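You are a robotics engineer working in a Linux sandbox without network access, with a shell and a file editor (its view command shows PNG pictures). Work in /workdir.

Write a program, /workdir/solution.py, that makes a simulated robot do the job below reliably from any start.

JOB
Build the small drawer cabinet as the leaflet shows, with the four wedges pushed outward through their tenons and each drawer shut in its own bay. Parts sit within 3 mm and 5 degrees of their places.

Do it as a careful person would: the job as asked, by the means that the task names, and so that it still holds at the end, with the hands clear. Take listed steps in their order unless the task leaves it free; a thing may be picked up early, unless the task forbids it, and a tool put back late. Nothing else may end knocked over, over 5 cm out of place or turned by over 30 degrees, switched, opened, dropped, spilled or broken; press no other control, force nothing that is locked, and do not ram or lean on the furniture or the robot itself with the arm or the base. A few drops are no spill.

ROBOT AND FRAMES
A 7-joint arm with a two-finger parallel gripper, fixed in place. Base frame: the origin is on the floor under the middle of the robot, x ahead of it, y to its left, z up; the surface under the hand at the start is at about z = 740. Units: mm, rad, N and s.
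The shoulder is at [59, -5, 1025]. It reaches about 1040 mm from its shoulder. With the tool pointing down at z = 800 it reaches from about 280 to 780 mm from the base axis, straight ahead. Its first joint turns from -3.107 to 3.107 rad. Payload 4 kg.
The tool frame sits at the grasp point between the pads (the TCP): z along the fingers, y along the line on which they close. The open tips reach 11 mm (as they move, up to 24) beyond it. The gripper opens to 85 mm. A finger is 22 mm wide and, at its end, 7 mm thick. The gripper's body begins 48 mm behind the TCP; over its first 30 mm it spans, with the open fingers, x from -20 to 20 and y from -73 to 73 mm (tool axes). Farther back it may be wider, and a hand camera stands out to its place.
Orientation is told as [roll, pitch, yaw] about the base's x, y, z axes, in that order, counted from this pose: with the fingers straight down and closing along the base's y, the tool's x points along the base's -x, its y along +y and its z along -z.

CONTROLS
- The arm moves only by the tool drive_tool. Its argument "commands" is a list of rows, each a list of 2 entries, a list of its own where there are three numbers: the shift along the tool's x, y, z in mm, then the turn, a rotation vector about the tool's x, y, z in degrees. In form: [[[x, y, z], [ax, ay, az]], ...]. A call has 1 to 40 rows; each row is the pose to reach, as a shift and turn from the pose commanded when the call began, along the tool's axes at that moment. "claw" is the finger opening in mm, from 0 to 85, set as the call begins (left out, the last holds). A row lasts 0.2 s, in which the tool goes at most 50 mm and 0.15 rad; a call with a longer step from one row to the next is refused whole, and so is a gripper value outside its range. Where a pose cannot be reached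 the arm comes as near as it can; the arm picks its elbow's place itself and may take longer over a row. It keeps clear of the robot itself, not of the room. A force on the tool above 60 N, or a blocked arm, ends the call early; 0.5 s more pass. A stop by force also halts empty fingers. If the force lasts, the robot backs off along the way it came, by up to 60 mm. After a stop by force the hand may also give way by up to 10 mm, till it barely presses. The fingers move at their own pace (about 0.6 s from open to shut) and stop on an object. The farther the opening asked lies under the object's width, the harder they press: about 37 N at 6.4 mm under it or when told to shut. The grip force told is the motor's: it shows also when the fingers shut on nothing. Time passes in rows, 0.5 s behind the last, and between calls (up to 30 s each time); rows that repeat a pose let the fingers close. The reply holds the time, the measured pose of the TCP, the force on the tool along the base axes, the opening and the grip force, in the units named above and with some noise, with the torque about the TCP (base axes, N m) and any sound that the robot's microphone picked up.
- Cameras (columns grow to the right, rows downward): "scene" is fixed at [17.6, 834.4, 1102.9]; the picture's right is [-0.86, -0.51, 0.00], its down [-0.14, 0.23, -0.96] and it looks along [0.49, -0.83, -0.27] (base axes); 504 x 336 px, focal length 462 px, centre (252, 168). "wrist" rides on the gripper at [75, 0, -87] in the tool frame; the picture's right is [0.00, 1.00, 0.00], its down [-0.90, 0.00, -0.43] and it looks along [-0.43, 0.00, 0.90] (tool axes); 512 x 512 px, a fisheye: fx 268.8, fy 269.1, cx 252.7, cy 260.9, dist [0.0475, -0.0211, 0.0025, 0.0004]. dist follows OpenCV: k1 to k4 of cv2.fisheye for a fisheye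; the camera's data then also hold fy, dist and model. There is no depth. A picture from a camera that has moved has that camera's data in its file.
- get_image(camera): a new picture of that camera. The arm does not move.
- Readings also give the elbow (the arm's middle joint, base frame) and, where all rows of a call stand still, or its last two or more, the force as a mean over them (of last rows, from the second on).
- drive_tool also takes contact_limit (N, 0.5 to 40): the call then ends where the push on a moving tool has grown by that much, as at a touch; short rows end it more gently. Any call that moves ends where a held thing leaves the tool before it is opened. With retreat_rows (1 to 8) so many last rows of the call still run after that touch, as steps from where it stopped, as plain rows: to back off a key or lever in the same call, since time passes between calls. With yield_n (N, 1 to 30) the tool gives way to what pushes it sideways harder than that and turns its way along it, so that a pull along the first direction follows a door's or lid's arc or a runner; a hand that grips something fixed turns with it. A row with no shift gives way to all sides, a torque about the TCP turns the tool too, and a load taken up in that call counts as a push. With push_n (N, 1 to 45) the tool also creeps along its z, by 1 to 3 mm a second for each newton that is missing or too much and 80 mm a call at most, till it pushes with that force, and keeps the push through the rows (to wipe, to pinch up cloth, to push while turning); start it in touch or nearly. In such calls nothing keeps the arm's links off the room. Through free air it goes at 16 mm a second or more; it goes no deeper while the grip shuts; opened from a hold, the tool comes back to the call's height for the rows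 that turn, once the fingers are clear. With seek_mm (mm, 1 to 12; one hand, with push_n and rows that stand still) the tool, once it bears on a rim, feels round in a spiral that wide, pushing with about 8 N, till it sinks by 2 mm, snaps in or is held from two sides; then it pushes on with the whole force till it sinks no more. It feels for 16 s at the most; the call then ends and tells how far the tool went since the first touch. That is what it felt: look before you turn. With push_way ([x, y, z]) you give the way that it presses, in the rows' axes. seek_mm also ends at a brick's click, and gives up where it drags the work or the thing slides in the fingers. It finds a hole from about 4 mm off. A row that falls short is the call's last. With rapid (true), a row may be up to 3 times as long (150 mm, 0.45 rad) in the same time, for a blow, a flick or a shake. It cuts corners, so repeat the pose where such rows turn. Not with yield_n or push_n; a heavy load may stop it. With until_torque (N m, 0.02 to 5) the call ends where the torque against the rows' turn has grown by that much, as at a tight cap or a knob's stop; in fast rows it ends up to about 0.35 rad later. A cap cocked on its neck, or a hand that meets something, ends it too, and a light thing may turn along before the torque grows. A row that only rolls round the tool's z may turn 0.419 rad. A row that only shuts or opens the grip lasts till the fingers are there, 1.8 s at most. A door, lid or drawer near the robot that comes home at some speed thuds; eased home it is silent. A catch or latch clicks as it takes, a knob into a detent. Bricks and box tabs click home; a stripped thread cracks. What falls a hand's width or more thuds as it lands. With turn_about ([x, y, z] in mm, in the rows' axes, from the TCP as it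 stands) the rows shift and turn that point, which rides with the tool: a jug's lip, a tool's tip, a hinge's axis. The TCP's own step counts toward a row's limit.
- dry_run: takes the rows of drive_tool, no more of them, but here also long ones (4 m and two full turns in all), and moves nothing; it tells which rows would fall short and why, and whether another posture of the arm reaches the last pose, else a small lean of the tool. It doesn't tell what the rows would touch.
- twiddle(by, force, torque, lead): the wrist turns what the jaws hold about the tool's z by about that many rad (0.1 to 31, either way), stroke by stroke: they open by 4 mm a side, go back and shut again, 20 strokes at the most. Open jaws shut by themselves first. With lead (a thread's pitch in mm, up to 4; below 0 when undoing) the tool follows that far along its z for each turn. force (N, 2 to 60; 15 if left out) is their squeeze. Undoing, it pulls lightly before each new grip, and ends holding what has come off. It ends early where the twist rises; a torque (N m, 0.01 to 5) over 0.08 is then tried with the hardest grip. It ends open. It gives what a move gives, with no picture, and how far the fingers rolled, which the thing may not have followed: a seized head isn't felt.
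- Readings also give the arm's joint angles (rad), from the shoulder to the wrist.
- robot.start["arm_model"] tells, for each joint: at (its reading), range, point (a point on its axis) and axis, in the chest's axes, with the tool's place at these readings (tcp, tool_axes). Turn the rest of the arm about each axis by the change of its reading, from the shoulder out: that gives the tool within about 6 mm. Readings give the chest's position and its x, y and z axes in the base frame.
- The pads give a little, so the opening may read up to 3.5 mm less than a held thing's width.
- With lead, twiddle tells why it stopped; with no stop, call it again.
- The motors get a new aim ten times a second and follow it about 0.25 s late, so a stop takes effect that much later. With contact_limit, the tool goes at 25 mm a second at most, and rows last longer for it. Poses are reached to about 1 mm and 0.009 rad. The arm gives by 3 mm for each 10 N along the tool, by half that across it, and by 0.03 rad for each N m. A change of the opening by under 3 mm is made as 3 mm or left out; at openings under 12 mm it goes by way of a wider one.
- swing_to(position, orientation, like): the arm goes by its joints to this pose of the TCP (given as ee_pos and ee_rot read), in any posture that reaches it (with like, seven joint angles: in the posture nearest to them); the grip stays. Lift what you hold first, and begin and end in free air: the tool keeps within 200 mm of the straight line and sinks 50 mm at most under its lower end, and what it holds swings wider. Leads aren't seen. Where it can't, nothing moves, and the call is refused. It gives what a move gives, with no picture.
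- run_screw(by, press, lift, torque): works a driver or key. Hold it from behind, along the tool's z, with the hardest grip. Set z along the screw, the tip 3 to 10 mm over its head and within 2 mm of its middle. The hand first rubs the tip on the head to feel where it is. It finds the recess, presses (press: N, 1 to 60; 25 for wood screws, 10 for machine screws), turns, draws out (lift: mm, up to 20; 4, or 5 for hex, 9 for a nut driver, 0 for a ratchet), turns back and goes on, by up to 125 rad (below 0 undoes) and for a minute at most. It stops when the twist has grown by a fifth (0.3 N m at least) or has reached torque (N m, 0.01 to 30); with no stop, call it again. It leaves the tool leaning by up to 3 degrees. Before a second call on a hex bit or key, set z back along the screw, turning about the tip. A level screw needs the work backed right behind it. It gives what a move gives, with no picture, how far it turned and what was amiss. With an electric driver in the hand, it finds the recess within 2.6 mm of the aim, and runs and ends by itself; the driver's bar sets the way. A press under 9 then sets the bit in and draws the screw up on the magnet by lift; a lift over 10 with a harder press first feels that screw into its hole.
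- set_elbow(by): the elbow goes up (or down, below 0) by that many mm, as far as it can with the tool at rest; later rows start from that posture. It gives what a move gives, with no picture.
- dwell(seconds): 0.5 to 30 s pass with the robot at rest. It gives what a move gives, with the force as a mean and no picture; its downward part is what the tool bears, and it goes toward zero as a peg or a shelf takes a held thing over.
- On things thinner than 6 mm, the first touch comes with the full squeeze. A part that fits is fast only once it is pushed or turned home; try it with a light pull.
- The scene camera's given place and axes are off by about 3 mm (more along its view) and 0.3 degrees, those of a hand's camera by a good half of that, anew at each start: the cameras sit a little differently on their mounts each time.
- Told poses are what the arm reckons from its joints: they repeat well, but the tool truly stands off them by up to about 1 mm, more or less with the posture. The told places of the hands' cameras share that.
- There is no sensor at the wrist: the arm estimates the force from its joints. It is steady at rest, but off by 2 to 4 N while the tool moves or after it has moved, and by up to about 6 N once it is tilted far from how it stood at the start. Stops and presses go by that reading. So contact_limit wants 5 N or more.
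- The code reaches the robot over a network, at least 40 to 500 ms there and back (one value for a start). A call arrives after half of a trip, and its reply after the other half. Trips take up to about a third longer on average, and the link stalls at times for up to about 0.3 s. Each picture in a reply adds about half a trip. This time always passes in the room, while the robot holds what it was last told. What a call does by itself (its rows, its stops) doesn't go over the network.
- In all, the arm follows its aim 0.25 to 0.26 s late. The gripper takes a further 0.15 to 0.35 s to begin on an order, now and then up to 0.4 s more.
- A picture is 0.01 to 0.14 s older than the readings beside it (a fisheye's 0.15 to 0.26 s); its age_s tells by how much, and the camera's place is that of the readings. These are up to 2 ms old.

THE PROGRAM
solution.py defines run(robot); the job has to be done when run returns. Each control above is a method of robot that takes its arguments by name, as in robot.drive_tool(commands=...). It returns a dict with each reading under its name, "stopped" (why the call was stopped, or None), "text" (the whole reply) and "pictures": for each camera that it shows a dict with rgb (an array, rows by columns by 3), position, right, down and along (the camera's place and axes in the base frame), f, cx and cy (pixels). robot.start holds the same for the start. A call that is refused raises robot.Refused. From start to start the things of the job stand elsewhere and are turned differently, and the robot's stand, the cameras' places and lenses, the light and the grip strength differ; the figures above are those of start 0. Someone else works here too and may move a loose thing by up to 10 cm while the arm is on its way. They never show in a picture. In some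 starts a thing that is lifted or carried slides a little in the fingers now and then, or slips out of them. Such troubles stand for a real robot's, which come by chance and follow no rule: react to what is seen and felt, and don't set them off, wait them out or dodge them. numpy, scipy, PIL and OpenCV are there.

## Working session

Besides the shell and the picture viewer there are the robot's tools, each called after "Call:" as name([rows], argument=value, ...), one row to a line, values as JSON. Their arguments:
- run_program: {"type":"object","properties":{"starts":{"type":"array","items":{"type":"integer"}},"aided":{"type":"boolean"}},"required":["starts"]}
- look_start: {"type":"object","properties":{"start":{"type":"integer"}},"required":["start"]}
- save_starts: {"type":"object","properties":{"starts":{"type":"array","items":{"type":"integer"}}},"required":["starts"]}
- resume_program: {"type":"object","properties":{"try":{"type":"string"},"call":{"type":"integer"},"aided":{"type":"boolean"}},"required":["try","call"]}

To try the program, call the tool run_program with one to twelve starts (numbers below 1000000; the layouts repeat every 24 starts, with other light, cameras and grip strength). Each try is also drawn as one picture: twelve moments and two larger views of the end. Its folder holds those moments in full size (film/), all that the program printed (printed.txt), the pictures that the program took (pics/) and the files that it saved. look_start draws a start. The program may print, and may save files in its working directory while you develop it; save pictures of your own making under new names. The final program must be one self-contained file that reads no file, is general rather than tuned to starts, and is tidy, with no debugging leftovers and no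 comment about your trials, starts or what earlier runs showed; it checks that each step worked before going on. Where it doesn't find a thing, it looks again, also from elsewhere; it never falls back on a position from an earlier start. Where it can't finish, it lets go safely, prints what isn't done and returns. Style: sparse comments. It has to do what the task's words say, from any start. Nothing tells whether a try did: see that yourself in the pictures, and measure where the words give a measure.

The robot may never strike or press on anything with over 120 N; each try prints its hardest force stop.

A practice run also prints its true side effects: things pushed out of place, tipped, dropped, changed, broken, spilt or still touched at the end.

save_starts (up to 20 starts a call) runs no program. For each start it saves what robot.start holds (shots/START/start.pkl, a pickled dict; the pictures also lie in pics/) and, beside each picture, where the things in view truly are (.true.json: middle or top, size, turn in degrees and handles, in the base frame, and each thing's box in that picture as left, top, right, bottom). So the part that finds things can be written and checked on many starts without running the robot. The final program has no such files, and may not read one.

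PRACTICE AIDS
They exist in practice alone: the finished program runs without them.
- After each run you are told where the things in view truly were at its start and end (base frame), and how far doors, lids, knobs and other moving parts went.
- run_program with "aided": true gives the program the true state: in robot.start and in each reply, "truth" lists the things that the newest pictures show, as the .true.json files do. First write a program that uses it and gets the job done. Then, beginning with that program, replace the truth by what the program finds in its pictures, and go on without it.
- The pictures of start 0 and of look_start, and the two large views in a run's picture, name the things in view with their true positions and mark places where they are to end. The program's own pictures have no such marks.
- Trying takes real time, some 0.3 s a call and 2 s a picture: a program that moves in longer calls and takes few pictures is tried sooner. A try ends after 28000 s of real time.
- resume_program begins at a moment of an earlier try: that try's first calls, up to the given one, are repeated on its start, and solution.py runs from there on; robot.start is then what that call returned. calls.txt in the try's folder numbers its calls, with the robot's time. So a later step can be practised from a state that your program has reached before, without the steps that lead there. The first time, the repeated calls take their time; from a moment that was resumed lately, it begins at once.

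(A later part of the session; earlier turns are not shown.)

```bash
cd /workdir && cat src/f_hand*.py
```

```text
# ---------------------------------------------------------------- looking and handling

class Worker:
    """Moves about, keeps the layout up to date, and takes and sets down things."""

    def __init__(self, robot):
        self.arm = Arm(robot)
        self.chain, self.layout = self.arm.chain, Layout(self.arm.chain)
        self.finder = self.held = self.grip = self.gripped = self.hold = self.feet = None
        self.droop = 0.0

    def planner(self, opening=None):
        gaps = {round(min(self.arm.gap, 85))} | ({round(opening)} if opening is not None else set())
        body = [gripper_balls(gap) for gap in gaps]
        if not self.held:
            lost = [(T, box) for t in self.layout.things if t.lost for T in self.slots(t) for box in SHAPES[t.kind].boxes]
            return Planner(self.chain, self.layout.solids(extra=lost), np.vstack(body), 45)
        for droop in {0, self.droop / 2, self.droop}:
            body.append(moved_balls(self.hold @ frame(-droop * self.grip.up), self.held.shape.balls()))
        return Planner(self.chain, self.layout.solids(self.held), np.vstack(body), 32, self.layout.hazard, self.slid())

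    def slid(self):
        """The balls of the held part as it would hang after a slide between the pads."""
        shape, down = self.held.shape, -self.arm.aim[2, :3] * (1, 0, 1)
        lever = apply(self.hold, shape.middle) * (1, 0, 1)
        most = 12 / max(15, np.linalg.norm(lever))
        turn = np.clip(np.arctan2(np.cross(lever, down)[1], lever @ down), -most, most)
        return np.vstack([moved_balls(frame(down * drop, rot=spin(Y * turn * share)) @ self.hold, shape.balls())
                          for drop, share in ((12 + self.droop, 0), (4, 0.5), (8, 1))])

    def reach(self, T, then=(), opening=None, easy=False):
        """Goes to a pose if there is a way. The fingers take their opening on the way if they have room for it."""
        arm = self.arm
        arm.raise_elbow()
        for again in range(1 + flipped(arm.q)):
            if again:
                self.unwind(T)
            late = opening is not None and self.planner(opening).clearance(arm.aim) < min(3, self.planner().clearance(arm.aim))
            poses = self.planner(None if late else opening).route(arm.q, arm.aim, T, then, easy, again and flipped(arm.q))
            if poses:
                break
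        else:
            return False
        arrived = arm.glide(poses, **({} if opening is None or late else {'claw': float(opening)}))
        if arm.reply['stopped']:
            raise Trouble('the arm was stopped on its way')
        if late and arrived:
            arm.claw(opening)
        arm.settle()
        return arrived

    def unwind(self, goal=None):
        """Takes the hand high up, and the arm back to its usual posture, from where a goal is easy to reach."""
        def over(T, radius):
            azimuth, (heading, tilt) = np.clip(self.chain.polar(T[:3, 3])[1], -0.5, 0.9), tool_state(T)[3:]
            return tool_pose(*self.chain.place(radius, azimuth), 1190 if self.held else 1130, heading, tilt / 3)

        arm = self.arm
        for radius in (440, 520, 370):
            high, planner = over(arm.aim, radius), self.planner()
            poses = planner.route(arm.q, arm.aim, high, may_flip=True) or planner.route(None, arm.aim, high)
            if poses and arm.glide(poses):
                usual = high if self.held else self.lookout(self.chain.polar(high[:3, 3])[1], radius, 1130, 0)
                with contextlib.suppress(arm.robot.Refused):
                    stops = arm.untwisting()
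                    for T, posture in stops if all(planner.clearance(T) > 25 for T, _ in stops) else ():
                        note('untwist', pose(T), posture, planner.clearance(T, 200))  # dbg
                        arm.swing(T, posture)
                    return arm.stand_up(usual if goal is None else over(goal, radius))

    def go(self, T, then=(), opening=None):
        if not self.reach(T, then, opening):
            note('no route', pose(T), self.arm.q)  # dbg
            self.unwind(T)
            if not self.reach(T, then, opening):
                self.layout.barred.append(T)
                raise Trouble('the arm finds no way')

    def lookout(self, azimuth, radius, height, tilt):
        return tool_pose(*self.chain.place(radius, azimuth), height, azimuth, np.radians(tilt))

    def scan(self, xs, radius, height, tilt):
        """Pictures from above, in the directions of these places along the table."""
        views = []
        for x in xs:
            azimuth = min(1.25, self.chain.polar(apply(self.layout.room, (x, 0, 0)))[1])
            if self.reach(self.lookout(azimuth, radius, height, tilt), opening=0):
                views.append(self.arm.look())
        return views

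    def outlooks(self, thing, distance, earlier, across, side):
        """Poses from where a thing shows well, the best first."""
        planner, cover = self.planner(), self.layout.cover(thing, self.held)
        points = apply(thing.T, grid(*np.linspace(thing.shape.lo + 3, thing.shape.hi - 3, 3).T))
        centre, azimuth, options = thing.centre, self.chain.polar(thing.centre)[1], []
        for turn, tilt, scale in itertools.product(range(-150, 181, 30), (-20, 0, 20, 40, 58), (1, 1.3, 1.7)):
            T = tool_pose(0, 0, 0, azimuth + np.radians(turn), np.radians(tilt))
            T = shifted(T, centre - apply(T, (75 - 0.11 * distance * scale, 0, distance * scale - 87)))
            if self.chain.slack(T) < 8 or planner.clearance(T, 20) < 20:
                continue
            eye = (T @ self.arm.hand_eye)[:3, 3]
            shift, angle = apart(self.arm.aim, T)
            held = [(T @ self.hold, box) for box in self.held.shape.boxes] if self.held else []
            price = shift / 500 + angle / 150 + abs(turn) / 300 + abs(tilt) / 70 + 2 * scale + self.chain.strain(T)
            price += 6 * Boxes(cover + held).hide(eye, points).mean()
            price += sum(2.5 * np.exp(-(apart(view.tool, T)[1] / 60) ** 2) for view in earlier)
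            if across is not None:
                price += 5 * max(0, 0.55 - abs(unit(eye - centre) @ across))
            if side is not None:
                price += 4 * np.arccos(unit(eye - centre) @ unit(side))
            options.append((price, T))
        return [T for _, T in sorted(options, key=lambda option: option[0])]

    def watch(self, thing, distance, earlier=(), across=None, side=None):
        """A picture of a thing from near by, taken otherwise than the earlier ones."""
        for count in (5, 15):
            poses = self.outlooks(thing, distance, earlier, across, side)[:count]
            for easy, T in itertools.product((True, False), poses):
                if self.reach(T, opening=None if self.held or self.arm.gap < 32 else 0, easy=easy):
                    view = self.arm.look()
                    if self.held:
                        self.held.T = view.tool @ self.hold
                    return view
            note('no view')  # dbg
            if poses:
                self.unwind()
        raise Unseen(f'no view of the {thing.kind}')

    def calibrate(self):
        arm = self.arm
        arm.move(shifted(arm.aim, Z * max(0, 1090 - arm.aim[2, 3])), claw=85.0)
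        arm.stand_up(self.lookout(np.radians(30), 400, 1120, 10))
        for azimuth in (50, 10, 70, None):
            if arm.calibrate(arm.look()):
                return
            if azimuth is None:
                raise Failure('the fingers do not show in the hand camera')
            self.go(self.lookout(np.radians(azimuth), 490, 1120, 12))

    def find_rack(self):
        arm, views = self.arm, []
        for azimuth in (30, 62, 5, 72, -25):
            self.go(self.lookout(np.radians(azimuth), 490, 1120, 12), opening=0)
            views.append(arm.look())
            self.finder = Finder(views)
            found = views[1:] and self.finder.find(views, 'kit', (frame((0, 0, TABLE)), (-400, 1000, -800, 1000)), [], 8)
            if found:
                return views, frame((*found[0].T[:2, 3], TABLE), yaw_of(found[0].T))
        raise Trouble('the rack is nowhere to be seen')

    def collect(self, views, kinds):
        """Adds the things of these kinds that the views show, and returns the kinds that are still missing."""
        layout, missing = self.layout, []
        for kind in dict.fromkeys(kinds):
            need = kinds.count(kind)
            fits = self.finder.find(views, kind, (layout.room, (-280, 860, -240, 400)), layout.cover(), 2 * need + 1)
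            layout.things += [Thing(kind, fit.T) for fit in fits[:need]]
            missing += [kind] * (need - len(fits))
        return missing

    def sweeps(self):
        """Pictures of the whole table, from one side after another."""
        views = []
        for xs, *stance in (((-120, 120, 330, 520), 660, 1050, 22), ((600, 350, 100, -150), 430, 1060, 5),
                            ((-200, 0, 220, 420, 640), 610, 1000, 45), ((680, 430, 200, -50), 590, 1010, 0)):
            views = views[-5:] + self.scan(xs, *stance)
            yield views

    def hunt(self, views, kinds):
        for views in itertools.chain([views], self.sweeps()):
            kinds = self.collect(views, kinds)
            if not kinds:
                return
        raise Trouble('not found: ' + ', '.join(kinds))

    def survey(self):
        layout = self.layout
        views, room = self.find_rack()
        layout.furnish(room)
        layout.things = [Thing(kind, room @ T, racked=True) for kind, T in RACKED]
        layout.walls.append((room, (320, 860, 150, 470, 0, 270)))
        views += self.scan((-100, 130, 360, 600), 590, 1090, 14)
        self.hunt(views, ['plinth'])
        plinth = layout.cabinet = layout.things[-1]
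        if not self.confirm(plinth):
            raise Trouble('the plinth does not show clearly')
        note('height', plinth.T[2, 3])  # dbg
        if abs(plinth.T[2, 3] - TABLE) < 2.5:
            plinth.T = level(plinth.T, room)
        self.finder.depth_doubt = 0.0
        layout.furnish(Fit(views, SHAPES['kit'], level(room, plinth.T), spread(5, 5, 0, 0, 0, 1), plinth.boxes()).T)
        layout.things = [Thing(kind, layout.room @ T, racked=True) for kind, T in RACKED] + [plinth]
        self.hunt(views, ['top', 'shelf', 'shelf', *DRAWERS, *['wedge'] * 4])
        layout.leaflet = self.finder.leaflet(views, layout.room, layout.cover())
        layout.furniture += layout.leaflet
        for thing in layout.things:
            thing.unsure = thing.kind == 'wedge'
        for thing in layout.things:  # dbg
            note(thing.kind, pose(inv(layout.room) @ thing.T), versus(thing))  # dbg

    def follow(self, thing, views, reach=6.0):
        """Measures a thing that should be about where it was. Tells whether it is."""
        size = np.linalg.norm((thing.shape.hi - thing.shape.lo)[:2])
        limits = sliding(thing.T, reach, self.finder.depth_doubt, min(8.0, 110 * reach / size))
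        if thing.racked:
            limits = spread(2.5 * reach if thing.kind == 'back' else 2.5, 2.5, 0.3, 0.7, 0.7, 1.5)
        fit = Fit(views, thing.shape, thing.T, limits, self.layout.cover(thing), (0, 0, 0) if thing.racked else None)
        note('follow', thing.kind, round(fit.score, 2), fit.count, pose(inv(thing.T) @ fit.T), versus(thing, fit.T))  # dbg
        merit = fit.score + (0.12 * self.finder.marked(views, 'wedge', fit.T, []) if thing.kind == 'wedge' else 0)
        if merit > (0.33 if thing.racked or self.layout.fallen(thing) else 0.45) and fit.count > 20:
            thing.T = fit.T
            return True
        return False

    def refind(self, thing, view):
        """Looks round the place where a loose thing was."""
        area = frame((*thing.T[:2, 3], self.layout.room[2, 3])), (-220, 220, -220, 220)
        fits = self.finder.find([view], thing.kind, area, self.layout.cover(thing))
        if fits:
            note('moved', thing.kind, pose(inv(thing.T) @ fits[0].T))  # dbg
            thing.T = fits[0].T
        return bool(fits)

    def review(self, view, *without):
        """Follows the loose things that a picture shows well."""
        for thing in self.layout.things:
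            if thing.racked or thing in without or thing.shape is not SHAPES[thing.kind] or self.layout.fallen(thing):
                continue
            points = apply(thing.T, grid(*np.linspace(thing.shape.lo, thing.shape.hi, 4).T[:2], [thing.shape.hi[2] / 2]))
            if (np.linalg.norm(thing.centre - view.eye) < 330
                    and view.sees(points, Boxes(self.layout.cover(thing))).mean() > 0.9):
                thing.unsure = not self.follow(thing, [view], 4.0)
                if thing.unsure:
                    self.refind(thing, view)

    def confirm(self, thing):
        """Looks at an upright thing from near by. Tells whether its place and its front are sure."""
        views = []
        for _ in range(3):
            across = {'wedge': thing.T[:3, 0], 'plinth': thing.T[:3, 1]}.get(thing.kind)
            view = self.watch(thing, max(150, 0.8 * thing.shape.size), views, across)
            views.append(view)
            if not self.follow(thing, [view]):
                if not thing.racked and (self.refind(thing, view) or self.refind(thing, self.watch(thing, 330, views))):
                    views = []
                elif len(views) > 1:
                    return False
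                continue
            self.review(view, thing)
            if thing.kind not in MARKS and thing.kind != 'wedge':
                return True
            fit = self.finder.prove(views, thing.kind, thing.T, self.layout.cover(thing), 4.0)
            note('inspect', thing.kind, round(fit.score, 2), round(fit.lead, 2), versus(thing, fit.T))  # dbg
            if fit.merit > 0.47 and fit.lead > 0.07:
                thing.T = fit.T
                return True
        return False

    def inspect(self, thing):
        """Makes sure where a thing lies, and looks for it if it is not where it was."""
        if not thing.lost and not self.layout.fallen(thing) and not self.confirm(thing):
            note('TROUBLE (gone)', thing.kind)  # dbg
            thing.lost = True
        if thing.lost and not self.seek(thing):
            raise Failure(f'the {thing.kind} is nowhere to be seen')
        thing.unsure = thing.lost = False

    def update(self):
        """Looks at the things that are in doubt."""
        for _ in self.layout.things:
            for thing in sorted((t for t in self.layout.things if t.unsure or t.lost), key=lambda t: not t.lost)[:1]:
                thing.unsure = False
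                with contextlib.suppress(Unseen):
                    self.inspect(thing)

    def slots(self, thing):
        """The free places in the rack that a part fits in."""
        poses = [self.layout.room @ T for kind, T in RACKED if kind == thing.kind]
        return [T for T in poses if all(apart(T, other.T)[0] > 9 for other in self.layout.things if other is not thing)]

    def peer(self, thing, distance, reach, **how):
        """Looks for a part round where it is thought to be, from places side by side."""
        layout, views = self.layout, [self.watch(thing, distance, **how)]
        middle, planner = self.arm.aim, self.planner()
        for angle in np.radians([20, 110, 200, 290]):
            step = views[0].camera[:3, :2] @ (np.cos(angle), np.sin(angle)) * distance / 5
            poses = [shifted(middle, offset) for offset in (step, step + 30 * Z, step / 2, step + 60 * Z)]
            if any(planner.clearance(T) > 20 and self.reach(T, easy=True) for T in poses):
                views.append(self.arm.look())
        if len(views) < 3:
            raise Unseen(f'no room to look at the {thing.kind}')
        dump(self, thing, views, reach)  # dbg
        drawings = [(T, (-55, 55, -22, 0, 45, 310)) for T, _ in layout.leaflet]
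        return Sighting(self.finder, views, thing.kind, thing.centre, reach, layout.cover(thing) + drawings,
                        layout.solids(thing, extra=drawings), self.slots(thing))

    def examine(self, thing, first):
        """Looks from the side too at a part that a sighting seems to show. Tells whether it is there."""
        shape, sightings, pool = SHAPES[thing.kind], [first], first.likeliest()
        note('sighted', thing.kind, len(first.cloud), [(round(float(f.merit), 2), round(lean_of(f.T))) for f in pool], pool and (pose(pool[0].T).round(), versus(thing, pool[0].T)))  # dbg
        if not pool or pool[0].merit < 0.52:
            return False
        thing.T, thing.shape = pool[0].T, shape
        for _ in range(2):
            across = unit(np.cross(thing.T[:3, np.argmax(shape.hi - shape.lo)] + 0.01 * X, Z))
            with contextlib.suppress(Unseen):
                sightings.append(self.peer(thing, max(190, shape.size), shape.size / 2 + 40, across=across,
                                           earlier=[sighting.views[0] for sighting in sightings[1:]]))
                pool += sightings[-1].likeliest([fit.T for fit in pool[:3]])
            checks = max(([sighting.check(fit) for sighting in sightings] for fit in pool),
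                         key=lambda fits: sum(fit.merit for fit in fits))
            best, second = sorted(checks + checks[:1] * (len(checks) < 2), key=lambda fit: -fit.merit)[:2]
            note('examine', [round(float(f.merit), 2) for f in checks], best.bonus, pose(best.T).round(), versus(thing, best.T))  # dbg
            thing.T = best.T
            if second.merit > 0.75 and thing.kind != 'wedge':
                break
        reach = 25 if thing.kind == 'back' else 8
        thing.racked = lean_of(best.T) < 4 and any(apart(best.T, slot)[0] < reach for slot in first.slots)
        return best.merit > 0.7 and second.merit > 0.55

    def seek(self, thing):
        """Looks for a part that may lie anyhow, first where it was last and then all over the table."""
        room, was = self.layout.room, thing.T
        haze = Shape((-130, 130, -130, 130, 0, max(60, 0.8 * thing.shape.hi[2])))
        last = np.r_[thing.centre[:2], room[2, 3]]
        places = sorted(apply(room, grid(span(-160, 740, 225), (-110, 90, 290), [0])), key=lambda p: np.linalg.norm(p - last))
        looks = [(place, Z) for place in (last, *places)]
        looks[5:5] = [(last, room[:3, :3] @ side) for side in ((0, -1, 1), (0, 1, 1.5))]
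        try:
            for place, side in looks:
                thing.T, thing.shape, thing.racked = frame(place), haze, False
                with contextlib.suppress(Unseen):
                    if self.examine(thing, self.peer(thing, 260, 230, side=side)):
                        was = thing.T
                        return True
        finally:
            thing.T, thing.shape = was, SHAPES[thing.kind]
        return False

    def take(self, thing, grip, squared=False):
        """Grips a thing. With squared, the fingers stand as if it were level."""
        def poses():
            T = level(thing.T, thing.T) if squared else thing.T @ grip.roll
            return T, hand_at(T, grip, grip.away), T @ grip.T

        arm, planned, (_, above, G) = self.arm, thing.T, poses()
        self.go(above, [G], grip.opening)
        view = arm.look()
        there = self.follow(thing, [view], 1.5 if squared else 4.0)
        if not there or apart(planned, thing.T)[0] > 5:
            thing.lost = not there and self.layout.fallen(thing)
            raise Trouble(f'the {thing.kind} has moved')
        self.review(view, thing)
        if any(other.unsure for other in self.layout.things):
            raise Trouble('something has been moved')
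        T, above, G = poses()
        if self.layout.pick_price(T, grip, self.layout.solids(thing), -0.5) == np.inf:
            raise Trouble(f'something is in the way of the {thing.kind}')
        if arm.drive([above] + line(above, G, 5) + [G], contact_limit=12.0):
            reached = arm.tool
            arm.claw(0)
            note('gripped', thing.kind, 'gap', arm.gap, 'off', pose(inv(G) @ reached), 'F', arm.force)  # dbg
            if abs(arm.gap - grip.width) < 3:
                self.held, self.grip, self.droop = thing, grip, 0.0
                if not squared:
                    thing.origin = thing.T
                self.hold = self.gripped = pinched(grip, reached, thing.T @ grip.roll)
                self.feet = self.see_feet(arm.look()) if thing.kind == 'back' else {}
                return
        arm.claw(grip.opening)
        arm.move(above)
        thing.lost = True
        raise Trouble(f'the {thing.kind} could not be gripped')

    def lift(self):
        arm = self.arm
        heights = (60, 40) if self.held.racked else (36,)
        height = next((h for h in heights if self.chain.slack(shifted(arm.aim, Z * h)) > 10), 25)
        low, high = shifted(arm.aim, Z * 20), shifted(arm.aim, Z * height)
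        arm.glide(line(arm.aim, low, 7) + line(low, high, 15))
        self.check_grip()
        if self.held.kind == 'back' and self.see_held(arm.look()) < 0.3:
            self.droop = 15.0
            raise Trouble('the back has slid in the fingers')

    def gripping(self):
        return self.held is not None and abs(self.arm.gap - self.grip.width) < 3

    def check_grip(self):
        if not self.gripping():
            raise Trouble(f'the {self.held.kind} has slipped out')

    def see_feet(self, view):
        """For each lower corner of the held back that shows: how much of an edge there is, by offset."""
        cover = self.layout.cover(self.held) + gripper_boxes(view.tool, view.gap)
        found = [Edges(view.of_hand(), foot, view.tool @ self.gripped, cover, 16) for foot in FEET]
        return {k: gaussian_filter1d(e.peaks()[0].mean(0), 1.5) for k, e in enumerate(found) if e.count > 3}

    def has_slid(self, view):
        """Whether a corner of the held back shows elsewhere than when it was gripped."""
        feet = self.see_feet(view)
        for k in feet.keys() & self.feet.keys():
            offsets = np.linspace(-16, 16, len(feet[k]))
            alike = np.correlate(feet[k], self.feet[k] * np.exp(-0.5 * (offsets / 6) ** 2), 'same')
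            note('foot', k, offsets[alike.argmax()], (alike[np.abs(offsets) <= 1].max() * 100).round(1), (alike.max() * 100).round(1), offsets[self.feet[k].argmax()], self.feet[k].max().round(2), offsets[feet[k].argmax()], feet[k].max().round(2))  # dbg
            if alike[np.abs(offsets) <= 1].max() < 0.25 * alike.max():
                return True
        return False

    def see_held(self, view, reach=9.0):
        """Measures how the held thing lies in the fingers, which leave it free only in the plane of the pads."""
        self.check_grip()
        thing, closing = self.held, np.abs(self.grip.T[:3, 1]).round()
        T, pivot = view.tool @ self.gripped, inv(self.gripped)[:3, 3]
        cover = self.layout.cover(thing) + gripper_boxes(view.tool, view.gap)

        def fitted(shifts, turn, coarse):
            limits = spread(*np.where(closing, 0.6, shifts), *np.where(closing, turn, 0.25))
            return Fit([view.of_hand()], thing.shape, T, limits, cover, pivot, coarse)

        edge_on = thing.kind in EDGE_ON and self.grip.width < 10
        if edge_on or thing.kind == 'wedge':
            fit, wide = fitted((1.2, 1.2, 0), 0, False), fitted((0, reach, 0), 0, thing.kind == 'wedge')
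        else:
            fit, wide = fitted(1.2, 0.8, False), fitted(reach, reach, True)
        note('held', thing.kind, round(fit.score, 2), round(wide.score, 2), fit.count, pose(inv(T) @ fit.T), pose(inv(T) @ wide.T), versus(thing, fit.T), 'nominal', versus(thing, T))  # dbg
        if not edge_on and wide.score > fit.score + 0.05:
            fit, self.gripped = wide, inv(view.tool) @ wide.T
        thing.T = fit.T if fit.score > 0.25 else T
        self.hold = inv(view.tool) @ thing.T
        return fit.score

    def let_go(self, way):
        arm, thing = self.arm, self.held
        thing.T, self.held = arm.tool @ self.hold, None
        arm.claw(release_opening(self.grip))
        arm.glide(line(arm.aim, shifted(arm.aim, way * 0.3), 8) + line(shifted(arm.aim, way * 0.3), shifted(arm.aim, way), 20))
        arm.settle()

    def set_down(self, T):
        """Sets the held thing down, unless it meets something on the way there. Tells whether it did."""
        arm, thing, rolled = self.arm, self.held, self.grip.up[2] < 0.5
        height = (80 if thing.kind == 'back' else 45) + self.droop
        self.go(shifted(T, Z * height) @ inv(self.hold), [T @ inv(self.hold)])
        self.check_grip()
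        view = arm.look()
        if not rolled:
            self.see_held(view)
        thing.T = view.tool @ self.hold
        self.review(view, thing)
        high, low = arm.aim, shifted(T, -Z * 0.7) @ inv(self.hold)
        arm.move(shifted(low, Z * (height - 20)), 15)
        arm.drive(line(arm.aim, low, 4) + [low], contact_limit=12.0)
        self.check_grip()
        early = (arm.tool - low)[2, 3] > (8 if thing.kind in EDGE_ON else 5) + self.droop
        if early and apart(T, thing.origin)[0] > 1:
            note('TROUBLE (early)', arm.tool[2, 3] - low[2, 3])  # dbg
            arm.move(high, 12)
            for other in self.layout.crowd(moved_balls(T, thing.shape.balls()), 110, thing, self.layout.cabinet):
                other.unsure = True
            return False
        over = Z * (apply(T, thing.shape.corners)[:, 2].max() + 40 - low[2, 3])
        self.let_go(over if rolled else (hand_at(T, self.grip, self.grip.away) - T @ self.grip.T)[:3, 3])
        thing.T, thing.lost = T, rolled or early or self.droop > 0
        return True

    def drag(self, thing, T, way, pressing):
        """Presses the fingertips on a thing and draws it along, or pushes it ahead of them."""
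        arm, before = self.arm, thing.T
        self.go(shifted(T, 30 * Z), [T, shifted(T, way)], 0)
        if pressing:
            arm.move(shifted(T, 5 * Z), 8)
            rows = [arm.aim] * 7 + line(arm.aim, shifted(arm.aim, way), 5)
            arm.drive(rows + rows[-1:], push_n=7.0, push_way=(-arm.aim[2, :3]).tolist())
        elif arm.drive(line(arm.aim, T, 4) + [T], contact_limit=8.0):
            arm.drive(line(T, shifted(T, way), 5), contact_limit=8.0)
        note('dragged', thing.kind, way, pressing, pose(inv(shifted(T, way)) @ arm.tool), arm.force)  # dbg
        arm.move(shifted(arm.aim, 35 * Z), 12)
        arm.aim, thing.T, thing.lost = arm.tool, shifted(thing.T, way), True
        self.inspect(thing)
        if apart(before, thing.T)[0] < 8:
            self.layout.barred += [T, T]

    def carry(self, thing, grip, T):
        self.take(thing, grip)
        self.lift()
        if not self.set_down(T):
            self.set_down(thing.origin)
            raise Trouble(f'something lies where the {thing.kind} was to go')
        thing.racked = False
```

```bash
cd /workdir && cat src/g_job*.py
```

```text
# ---------------------------------------------------------------- the job

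# how far a part that was let go may lie from its seat: along and about its own axes
LEEWAY = {'divider': ((2, 6, 7), (7, 1.5, 1.5)), 'back': ((1.5, 1.5, 12), (1, 1, 0.5)),
          'top': ((1.5, 1.5, 10), (4, 3, 0.5))}

Fitted = namedtuple('Fitted', 'thing grip turn')


class Builder(Worker):
    def __init__(self, robot):
        super().__init__(robot)
        self.done, self.fitted, self.seat, self.plan = 0, {}, SEATS[0], None
        self.site = self.view = self.lined_up = None
        self.sight, self.agrees, self.hitched, self.askew = 0.0, True, False, []

    def seat_for(self, thing):
        return [seat for seat in (*SEATS, self.seat) if seat.kind == thing.kind][-1]

    def fetch(self, thing, site):
        """Lays a thing where it is in no one's way and can be taken to its seat, or a step nearer to that."""
        spot = self.layout.spot(thing, self.seat_for(thing), site)
        if not spot:
            way_out = not thing.racked and self.layout.way_out(thing)
            if not way_out:
                raise Stuck(f'there is no way to move the {thing.kind} on')
            return self.drag(thing, *way_out)
        T, grip = spot
        note('fetch', thing.kind, pose(inv(self.layout.room) @ thing.T), pose(inv(self.layout.room) @ T), tool_state(thing.T @ grip.T), grip.width)  # dbg
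        self.carry(thing, grip, T)

    def clear_away(self, things, site):
        for thing in things:
            self.inspect(thing)
            self.fetch(thing, site)

    def place_plinth(self):
        layout, plinth = self.layout, self.layout.cabinet
        self.update()
        self.inspect(plinth)
        if not layout.fallen(plinth) and layout.site_price(plinth.T) + layout.hindrance(plinth.T) < 14:
            return
        _, site, grip = layout.site()
        if grip is None:
            raise Trouble('there is no good place for the plinth')
        note('site', pose(inv(layout.room) @ site))  # dbg
        crowd = [thing for thing in layout.trapped(site) if layout.can_pick(thing, layout.solids(thing))]
        if crowd:
            self.clear_away(crowd, site)
            self.inspect(plinth)
        self.carry(plinth, grip, site)
        self.inspect(plinth)
        if layout.fallen(plinth):
            raise Trouble('the plinth does not lie flat')

    def lay_out(self):
        """Fetches the loose parts that the cabinet would hem in later."""
        layout, site = self.layout, self.layout.cabinet.T
        self.update()
        for thing in [t for t in layout.things if not t.racked and t is not layout.cabinet]:
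            seat = self.seat_for(thing)
            if seat is not self.seat and not layout.can_pick(thing, layout.later(thing, site, seat)):
                if layout.spot(thing, seat, site):
                    self.clear_away([thing], site)

    def choose(self, seat):
        """The thing for a seat, looked at from near by, with the grip and the turn to put it in with."""
        layout, site = self.layout, self.layout.cabinet.T
        loose = [t for t in layout.things if not t.racked and t is not layout.cabinet]
        crowd = layout.crowd(layout.way_in(site, seat), 6, layout.cabinet)
        fallen = [t for t in loose if layout.fallen(t) and t not in crowd]
        queue = [t for t in crowd + fallen if t.kind == seat.kind] or layout.queue(seat.kind, site)
        thing = min(queue, key=lambda t: (layout.cheapest(t.T, site, seat, layout.solids(t)) == np.inf,
                                          not layout.can_pick(t, layout.solids(t))))
        self.clear_away([t for t in crowd if t is not thing], site)
        with contextlib.suppress(Stuck):
            self.clear_away([t for t in fallen if t is not thing], site)
        for _ in range(6):
            self.inspect(thing)
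            plans = layout.plans(thing.T, site, seat, layout.solids(thing))
            if plans:
                return Fitted(thing, *plans[0][1:])
            T = thing.T if thing.racked else None
            if not thing.racked and layout.cheapest(None, site, seat, layout.solids(thing)) < np.inf:
                self.fetch(thing, site)
                continue
            blockers = [t for t in loose if t is not thing
                        and layout.cheapest(T, site, seat, layout.solids(thing, t)) < np.inf]
            if not blockers and layout.cheapest(T, site, seat, layout.solids(thing, *loose)) < np.inf:
                blockers = sorted((t for t in loose if t is not thing),
                                  key=lambda t: np.linalg.norm(t.centre - (site @ seat.T if T is None else T)[:3, 3]))
            if blockers:
                self.clear_away(blockers[:1], site)
            else:
                self.fetch(thing, site)
        raise Trouble(f'the {seat.name} is out of reach')

    def see_cabinet(self, view):
        """Measures the cabinet in a close picture. Tells whether it is about where it was."""
        cabinet = self.layout.cabinet
        cover = self.layout.cover(cabinet)
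        fit = Fit([view], cabinet.shape, cabinet.T, spread(0.9, 0.9, 0.3, 0, 0, 0.25), cover, (0, 0, 0), False)
        wide = Fit([view], cabinet.shape, cabinet.T, spread(13, 13, 0.3, 0, 0, 4), cover, (0, 0, 0))
        note('cabinet', round(fit.score, 2), round(wide.score, 2), fit.count, pose(inv(cabinet.T) @ fit.T)[[0, 1, 2, 5]], pose(inv(cabinet.T) @ wide.T)[[0, 1, 5]], versus(cabinet, fit.T))  # dbg
        if fit.count < 60:
            return True
        near = np.less(apart(cabinet.T, wide.T), (3.5, 1.2)).all()
        if near and wide.count > 200 and wide.score > max(0.55, fit.score + 0.1):
            fit, cabinet.T = wide, level(wide.T, cabinet.T)
        if fit.score < max(0.3, 0.7 * wide.score):
            return False
        self.site = fit.T
        return True

    def fit_cabinet(self, view, starts, limits):
        """The cabinet's best fit. Where that is poor, the sides are left out, since they may lean."""
        cabinet, fits = self.layout.cabinet, []
        for shape in [cabinet.shape] + [assembly(SEATS[:self.done], SEATS[:2])] * (0 < self.done <= TOP.index):
            if all(fit.score < 0.5 for fit in fits):
                fits += [Fit([view], shape, T, limits, self.layout.cover(cabinet), (0, 0, 0)) for T in starts]
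        return max(fits, key=lambda fit: fit.score * (1 if fit.count > 100 else 0.01))

    def overlook(self, thing, earlier=(), side=(0, -0.6, 0.8)):
        """Measures the cabinet from the front and above, looking at one of its parts."""
        cabinet = self.layout.cabinet
        view = self.watch(thing, 250, earlier, side=cabinet.T[:3, :3] @ side)
        fit = self.fit_cabinet(view, [cabinet.T], spread(10, 10, 0, 0, 0, 3))
        note('overlook', round(fit.score, 2), fit.count, pose(inv(cabinet.T) @ fit.T)[[0, 1, 5]], versus(cabinet, fit.T))  # dbg
        if fit.score < (0.31 if np.less(apart(cabinet.T, fit.T), (2.5, 0.8)).all() else 0.4):
            starts = [cabinet.T @ frame((x, y, 0), yaw) for x, y, yaw in grid(*[span(-100, 100, 40)] * 2, (-14, 0, 14))]
            fit = self.fit_cabinet(view, starts, spread(22, 22, 0, 0, 0, 8))
            if fit.score < 0.4:
                raise Trouble('the cabinet is not where it was')
        cabinet.T = self.site = fit.T
        self.review(view, thing, self.held, cabinet)
        self.askew = self.leaning_sides(view) if self.done <= TOP.index and TOP.index not in self.fitted else []
        return view

    def leaning_sides(self, view):
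        """The seats and poses of the sides that lean in their mortises."""
        cabinet, built, found = self.layout.cabinet, SEATS[:self.done], []
        for seat in built[:2]:
            rest = Thing('plinth', cabinet.T, assembly(other for other in built if other is not seat))
            cover, limits = self.layout.cover(cabinet) + rest.boxes(), spread(1, 1, 0.5, 0.1, 1.2, 0.2)
            fits = [Fit([view], SHAPES[seat.kind], cabinet.T @ nudged(seat.T, spread(ry=lean)), limits, cover, (0, 0, 0))
                    for lean in (0, -3.5, 3.5)]
            fit = max(fits, key=lambda fit: fit.score)
            if fit.score > 0.48 and fit.count > 100 and lean_of(fit.T) > 1.8:
                note('LEANS', seat.name, fit.score, lean_of(fit.T))  # dbg
                found.append((seat, fit.T))
        return found

    def straighten(self):
        """Sets the sides upright that lean."""
        arm, layout = self.arm, self.layout
        for seat, T in self.askew:
            side = Thing(seat.kind, layout.cabinet.T @ seat.T)
            for _, grip in sorted(layout.picks(side, layout.solids()), key=lambda pick: pick[0])[:1]:
                leaning, upright = T @ grip.T, side.T @ grip.T
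                self.go(shifted(leaning, 45 * Z), [leaning, upright], grip.opening)
                if arm.drive(line(arm.aim, leaning, 5) + [leaning], contact_limit=12.0):
                    arm.claw(0)
                    arm.move(upright, 3)
                    arm.claw(grip.opening)
                arm.move(shifted(arm.aim, 45 * Z), 15)
        if self.askew:
            self.overlook(layout.cabinet)
        if self.askew:
            raise Trouble('a side does not stand upright')

    def measure(self, reach=9.0):
        """Looks at the held part and the cabinet."""
        self.check_grip()
        self.view = self.arm.look()
        self.sight = self.see_held(self.view, reach)
        self.agrees = self.see_cabinet(self.view)

    def tool_for(self, T):
        """The tool's pose with the held part at a pose in the plinth's frame."""
        return self.site @ T @ frame(yaw=self.plan.turn) @ inv(self.hold)

    def slope(self):
        """By how many mm the held part's right end is higher than its middle."""
        return 105 * (inv(self.site) @ self.arm.tool @ self.hold @ frame(yaw=self.plan.turn))[2, 0]

    def square_wedge(self, seat):
        """Lays the held wedge on the top and grips it afresh, so that it lies flat."""
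        arm = self.arm
        low = self.tool_for(shifted(seat.T, seat.ready))
        arm.move(shifted(low, 12 * Z), 12)
        arm.drive(line(arm.aim, low, 3) + [low], contact_limit=7.0)
        self.check_grip()
        T = arm.tool @ self.hold
        arm.claw(release_opening(self.grip))
        T = level(T, self.site @ seat.T)
        arm.drive([T @ self.grip.T] * 2)
        arm.claw(0)
        self.hold = self.gripped = pinched(self.grip, arm.tool, T)

    def push(self, seat, poses, step, limit):
        """Takes the held part through poses in the plinth's frame. Returns how far it stays short of the last."""
        arm = self.arm
        lean = (arm.tool - arm.aim)[:3, :3] @ self.hold[:3, 3]
        stops = [arm.aim] + [shifted(self.tool_for(T), -lean) for T in poses]
        rows = [T for A, B in zip(stops, stops[1:]) for T in line(A, B, step)]
        through = arm.drive(rows + rows[-1:], contact_limit=limit)
        self.measure(1.5 if seat.kind in ('wedge', 'shelf') else 9.0)
        missing = (poses[-1] - inv(self.site) @ self.held.T)[:3, 3]
        note('pushed', through, 'F', arm.force, 'missing', missing, 'lean', lean, versus(self.held))  # dbg
        return missing @ seat.way

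    def feel(self, seat):
        """Feels round with a part that bears on the rim of its seat. Returns how far it then stays short."""
        arm, way = self.arm, self.site[:3, :3] @ seat.way
        before = arm.tool  # dbg
        arm.drive([arm.aim] * 2, push_n=9.0, seek_mm=3.0, push_way=(way @ arm.aim[:3, :3]).tolist())
        arm.aim = arm.tool
        self.measure()
        note('FELT', (inv(self.site) @ arm.tool - inv(self.site) @ before)[:3, 3], (seat.T - inv(self.site) @ self.held.T)[:3, 3], versus(self.held))  # dbg
        return (seat.T - inv(self.site) @ self.held.T)[:3, 3] @ seat.way

    def enter(self, seat, offset, trust):
        """One go at the seat, from where the part waits. Tells whether it went in."""
        arm, poses, self.lined_up = self.arm, [shifted(T, offset) for T in entry_poses(seat)], None
        self.measure()
        if not (self.agrees or trust):
            return False
        if seat.kind == 'wedge':
            self.square_wedge(seat)
        arm.move(self.tool_for(poses[0]), 14)
        arm.settle()
        self.measure()
        if self.has_slid(self.view):
            note('SLID')  # dbg
            self.droop = 15.0
            raise Trouble(f'the {seat.name} has slid in the fingers')
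        if not (self.agrees or trust):
            return False
        arm.move(self.tool_for(poses[0]), 8)
        note('ready', seat.name, pose(inv(self.tool_for(poses[0])) @ arm.tool), 'F', arm.force)  # dbg
        sight, trust, self.lined_up = self.sight, trust or seat.way[2], arm.aim
        if poses[1:]:
            short = self.push(seat, poses[1:], 2.0, 9.0)
            if seat.kind == 'back' and self.sight < 0.6 * sight:
                self.droop = 15.0
                raise Trouble('the back has turned in the fingers')
            if short > 3 or not (self.agrees or trust) or seat is TOP and abs(self.slope()) > 2.8:
                return False
        limit = 8.0 if seat.kind == 'divider' else 12.0
        short = self.push(seat, [shifted(seat.T, seat.free + 1.2 * seat.way)], 4.5 if poses[1:] else 2.0, limit)
        if seat.kind == 'divider' and short > 11:
            self.droop = short + 8
            raise Trouble(f'the {seat.name} hangs too low in the fingers')
        self.hitched = seat.kind == 'divider' and short > 3 and self.feel(seat) > 2
        return seat.kind in ('wedge', 'divider') or short < (9 if seat.kind == 'back' else 3) and (self.agrees or trust)

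    def back_out(self, seat):
        """Draws the hand back along the way in, to where the part waits. A top that slopes would jam on the tenons."""
        arm, axes = self.arm, self.site[:3, :3]
        if seat is TOP and abs(self.slope()) > 2.8:
            T = arm.tool @ self.hold
            arm.move(level(T, shifted(T, Z * abs(self.slope()))) @ inv(self.hold), 2)
        offset = (inv(self.site) @ arm.tool @ self.hold - seat.T)[:3, 3]
        depth = (offset - seat.ready) @ seat.way
        if self.lined_up is not None:
            depth, self.lined_up = max(depth, (arm.aim - self.lined_up)[:3, 3] @ axes @ seat.way), None
        if depth > 0.5:
            arm.move(shifted(arm.aim, -axes @ seat.way * depth), 6)
        if np.linalg.norm(offset - seat.wait) > 6:
            arm.move(shifted(arm.aim, axes @ (seat.wait - seat.ready)), 14)

    def put_in(self, seat, bias=0 * Z):
        """Tries the held part in its seat, a little to each side where it doesn't go in at once."""
        cabinet, across, trust = self.layout.cabinet, np.cross(seat.way, Y if seat.kind == 'wedge' else X), False
        for a, b in [(0, 0), (0, 0), (0, 0), (1, 1), (-1, -1), (1, -1), (-1, 1)][:3 if seat.kind in EDGE_ON else 7]:
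            self.site = cabinet.T
            then = [self.tool_for(T) for T in (entry_poses(seat)[0], shifted(seat.T, seat.free + seat.way))]
            hand = np.vstack([moved_balls(T, gripper_balls(self.grip.width)) for T in then])
            note('room', self.layout.solids(self.held).clearance(hand))  # dbg
            if self.layout.solids(self.held).clearance(hand) < -3:
                raise Trouble(f'the {seat.name} lies too crooked in the fingers')
            self.go(self.tool_for(shifted(seat.T, seat.wait)), then)
            try:
                if self.enter(seat, bias + 0.9 * (a * across + b * np.cross(across, seat.way)), trust):
                    return self.release(seat)
            except Trouble:
                if self.gripping():
                    self.back_out(seat)
                    self.arm.move(shifted(self.arm.aim, Z * self.droop), 12)
                raise
            note('MISS', self.agrees, self.slope())  # dbg
            if seat is TOP and abs(self.slope()) > 1.5:
                # a side gives way outward only, so the top is caught at the end that it lies away from
                bias = np.clip(bias + 1.1 * np.sign(self.slope()) * X, -3.3, 3.3)
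            self.back_out(seat)
            if seat is TOP or not (self.agrees and seat.way[2]):
                before = cabinet.T
                self.overlook(cabinet)
                trust = not self.agrees and apart(before, cabinet.T, seat.T[:3, 3])[0] < 2.5
                if self.askew:
                    raise Trouble('a side leans')
        raise Trouble(f'the {seat.name} does not go in')

    def release(self, seat):
        ways = {'shelf': (0, -14, 44), 'back': (0, 0, 72), **dict.fromkeys(DRAWERS, (0, -40, 30))}
        way = ways.get(seat.kind, Z * max(self.grip.away[2], 45))
        self.fitted[seat.index], self.held.racked, self.lined_up = self.plan, False, None
        self.let_go(self.site[:3, :3] @ way)

    def shut(self, thing, seat):
        """Pushes a drawer or a shelf home with the fingertips."""
        layout, arm = self.layout, self.arm
        site = layout.cabinet.T
        out = min(0.0, (inv(site) @ thing.T)[1, 3] - seat.T[1, 3])
        for grip in layout.pushers(site, seat, layout.solids(thing)):
            start, end = (site @ seat.T @ shifted(grip.T, Y * y) for y in (out - 24, 0.8))
            if self.reach(start, [end], grip.width):
                note('shut', tool_state(grip.T), grip.width, out)  # dbg
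                arm.drive(line(arm.aim, end, 4) + [end], contact_limit=14.0)
                arm.move(shifted(end, -35 * site[:3, 1]), 12)
                thing.T = site @ seat.T
                return
        raise Trouble(f'the {seat.name} cannot be pushed home')

    def is_seated(self, seat):
        """Looks whether a part sits in its place. One that two pictures show elsewhere gets that pose."""
        (thing, _, turn), views, along = self.fitted[seat.index], [], np.abs(seat.way @ seat.T[:3, :3])
        side = (-0.55 if seat.T[0, 3] > 0 else 0.55, -0.4, 0.75) if seat.kind == 'divider' else (0, -0.6, 0.8)
        shifts, turns = LEEWAY.get(seat.kind, (1.5 + 9 * along, (1, 1, 1)))
        for _ in range(2):
            views.append(self.overlook(thing, views, side))
            site, cover = self.layout.cabinet.T, self.layout.cover(thing)
            home = site @ seat.T @ frame(yaw=turn)
            fit = Fit(views[-1:], thing.shape, home, spread(1, 1, 1, 0.7, 0.7, 0.7), cover, coarse=False)
            loose = Fit(views[-1:], thing.shape, shifted(home, -5 * site[:3, :3] @ seat.way),
                        spread(*shifts, *turns), cover)
            note('seated', seat.name, round(fit.score, 2), round(loose.score, 2), fit.count, pose(inv(home) @ fit.T), pose(inv(home) @ loose.T), versus(thing, home))  # dbg
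            tight = shifted(home, site[:3, :3] @ seat.way * (seat.kind == 'wedge'))
            alike = fit.score > 0.33 and (loose.score < fit.score + 0.12 or np.less(apart(tight, loose.T), 2.2).all())
            if alike and not self.hitched:
                thing.T = home
                return True
        if loose.score < 0.36:
            thing.lost = True
            raise Trouble(f'the {seat.name} has left its place')
        thing.T = home if alike else loose.T
        return False

    def secure(self, seat):
        """Sees to it that a part which was put in sits in its place."""
        thing, grip, _ = self.plan = self.fitted[seat.index]
        for _ in range(4):
            out = apart(thing.T, self.layout.cabinet.T @ seat.T)[0]
            if out < 12 and self.is_seated(seat):
                return
            note('REDO' if out < 12 else 'open')  # dbg
            if seat.kind in PUSHED:
                self.shut(thing, seat)
                continue
            # a divider that stands on the rim of its groove leans the way that it has to go
            lean = (inv(self.layout.cabinet.T) @ thing.T)[1, 2] * (seat.kind == 'divider')
            self.take(thing, grip._replace(opening=release_opening(grip)), squared=True)
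            del self.fitted[seat.index]
            if seat.kind == 'wedge' and out < 12:
                self.measure(1.5)
                self.push(seat, [shifted(seat.T, 1.2 * seat.way)], 2.0, 12.0)
                self.release(seat)
            else:
                self.back_out(seat)
                self.put_in(seat, np.clip(25 * lean, -1.2, 1.2) * Y)
        raise Trouble(f'the {seat.name} does not sit in its place')

    def build(self, seat):
        layout, self.seat = self.layout, seat
        if seat.index not in self.fitted:
            self.straighten()
            self.lay_out()
            thing, grip, turn = self.plan = self.choose(seat)
            note('==', seat.name, tool_state(thing.T @ grip.T), grip.opening, turn)  # dbg
            self.take(thing, grip)
            self.lift()
            self.put_in(seat)
        self.secure(seat)
        layout.things.remove(self.plan.thing)
        self.done = len(self.fitted)
        layout.cabinet.shape = STAGES[self.done]

    def recheck(self, seat):
        """Looks again at a part that may have crept out since it was put in."""
        layout, (thing, _, turn) = self.layout, self.fitted[seat.index]
        thing.T = seat_pose(layout.cabinet.T, seat, turn, 0 * Z)
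        layout.things.append(thing)
        layout.cabinet.shape = assembly(other for other in SEATS if other is not seat)
        self.insist(self.build, seat)

    def stands(self, seat):
        """Looks into the finished cabinet whether a divider is in its place."""
        cabinet = self.layout.cabinet
        for x in (0.45, -0.45):
            view = self.overlook(Thing(seat.kind, cabinet.T @ seat.T), side=(x, -0.8, 0.4))
            rest = Thing('plinth', cabinet.T, assembly(other for other in SEATS if other is not seat))
            fit = Fit([view], SHAPES[seat.kind], cabinet.T @ seat.T, spread(1, 1, 1, 0.7, 0.7, 0.7), rest.boxes())
            note('stands', seat.name, fit.score, fit.count, pose(inv(cabinet.T @ seat.T) @ fit.T))  # dbg
            if fit.score > 0.35 or not fit.count:
                return True
        return False

    def slots(self, thing):
        """The free places in the rack that a part fits in, and places on its way into the seat."""
        poses, seat = super().slots(thing), self.seat
        if self.plan and self.plan.thing is thing:
            poses += [seat_pose(self.layout.cabinet.T, seat, self.plan.turn, -seat.way * depth)
                      for depth in span(0, -seat.ready @ seat.way - 4, 7)[:1 if seat.way[2] else None]]
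        return poses

    def in_rack(self, thing, T):
        return lean_of(T) < 10 and any(apart(T, slot)[0] < 25 for slot in super().slots(thing))

    def put_back(self):
        """Gets the held part out of the hand, onto the table or into the rack."""
        thing, layout = self.held, self.layout
        thing.T = self.arm.tool @ self.hold
        spot = thing.kind in ('divider', 'wedge', *PUSHED) and layout.spot(thing, self.seat_for(thing), layout.cabinet.T, self.grip)
        if not (spot and self.set_down(spot[0])):
            self.set_down(thing.origin)
        thing.racked = self.in_rack(thing, thing.T)

    def recover(self):
        """After a step that failed: gets the hand empty, and finds out where things are."""
        if self.gripping():
            self.put_back()
        elif self.held:
            self.held.T, self.held.lost = self.arm.tool @ self.hold, True
            self.unwind()
            self.held = None
        thing = self.plan and self.plan.thing
        if thing and thing.lost:
            self.inspect(thing)
            self.fitted.pop(self.seat.index, None)
            if thing.racked and not self.in_rack(thing, thing.T):
                self.fitted[self.seat.index], thing.racked = self.plan, False
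        self.update()
        if self.layout.cabinet.shape is not SHAPES['plinth'] or not self.layout.fallen(self.layout.cabinet):
            self.overlook(self.layout.cabinet)

    def insist(self, step, *args):
        for attempt in range(8):
            try:
                if attempt and step != self.survey:
                    self.recover()
                return step(*args)
            except (Trouble, self.arm.robot.Refused) as trouble:
                note('TROUBLE', trouble, [l.split()[-1] for l in traceback.format_exc().splitlines() if l.startswith('  File')][1:])  # dbg
                reason = str(trouble)
        raise Failure(reason)

    def prepare(self):
        if resumed(self): return  # dbg
        self.calibrate()
        self.insist(self.survey)
        experiment(self)  # dbg
        self.insist(self.place_plinth)

    def work(self):
        self.prepare()
        while self.done < len(SEATS):
            if checkpoint(self): return  # dbg
            self.insist(self.build, SEATS[self.done])
        if checkpoint(self): return  # dbg
        for seat in SEATS:
            if seat.kind in ('wedge', *PUSHED):
                self.recheck(seat)
        for seat in SEATS:
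            if seat.kind == 'divider' and seat.T[2, 3] > 24 and not self.stands(seat):
                raise Failure(f'the {seat.name} does not stand in its place')

    def withdraw(self):
        """Leaves nothing in the hand, and the hand clear of everything."""
        with contextlib.suppress(Trouble, self.arm.robot.Refused):
            if self.gripping():
                self.put_back()
        with contextlib.suppress(Trouble, self.arm.robot.Refused):
            if self.gripping():
                self.set_down(self.held.origin)
        if self.gripping():
            arm = self.arm
            arm.drive(line(arm.aim, shifted(arm.aim, Z * (TABLE - arm.aim[2, 3])), 5), contact_limit=8.0)
            self.let_go(60 * Z)
        self.unwind()


def run(robot):
    builder = Builder(robot)
    try:
        builder.work()
    except (Failure, Trouble, robot.Refused) as reason:
        note('FAILED', reason)  # dbg
        print(f'Stopped: {reason}. Not done:', ', '.join(seat.name for seat in SEATS[builder.done:]) or 'the last check')
    builder.withdraw()
```

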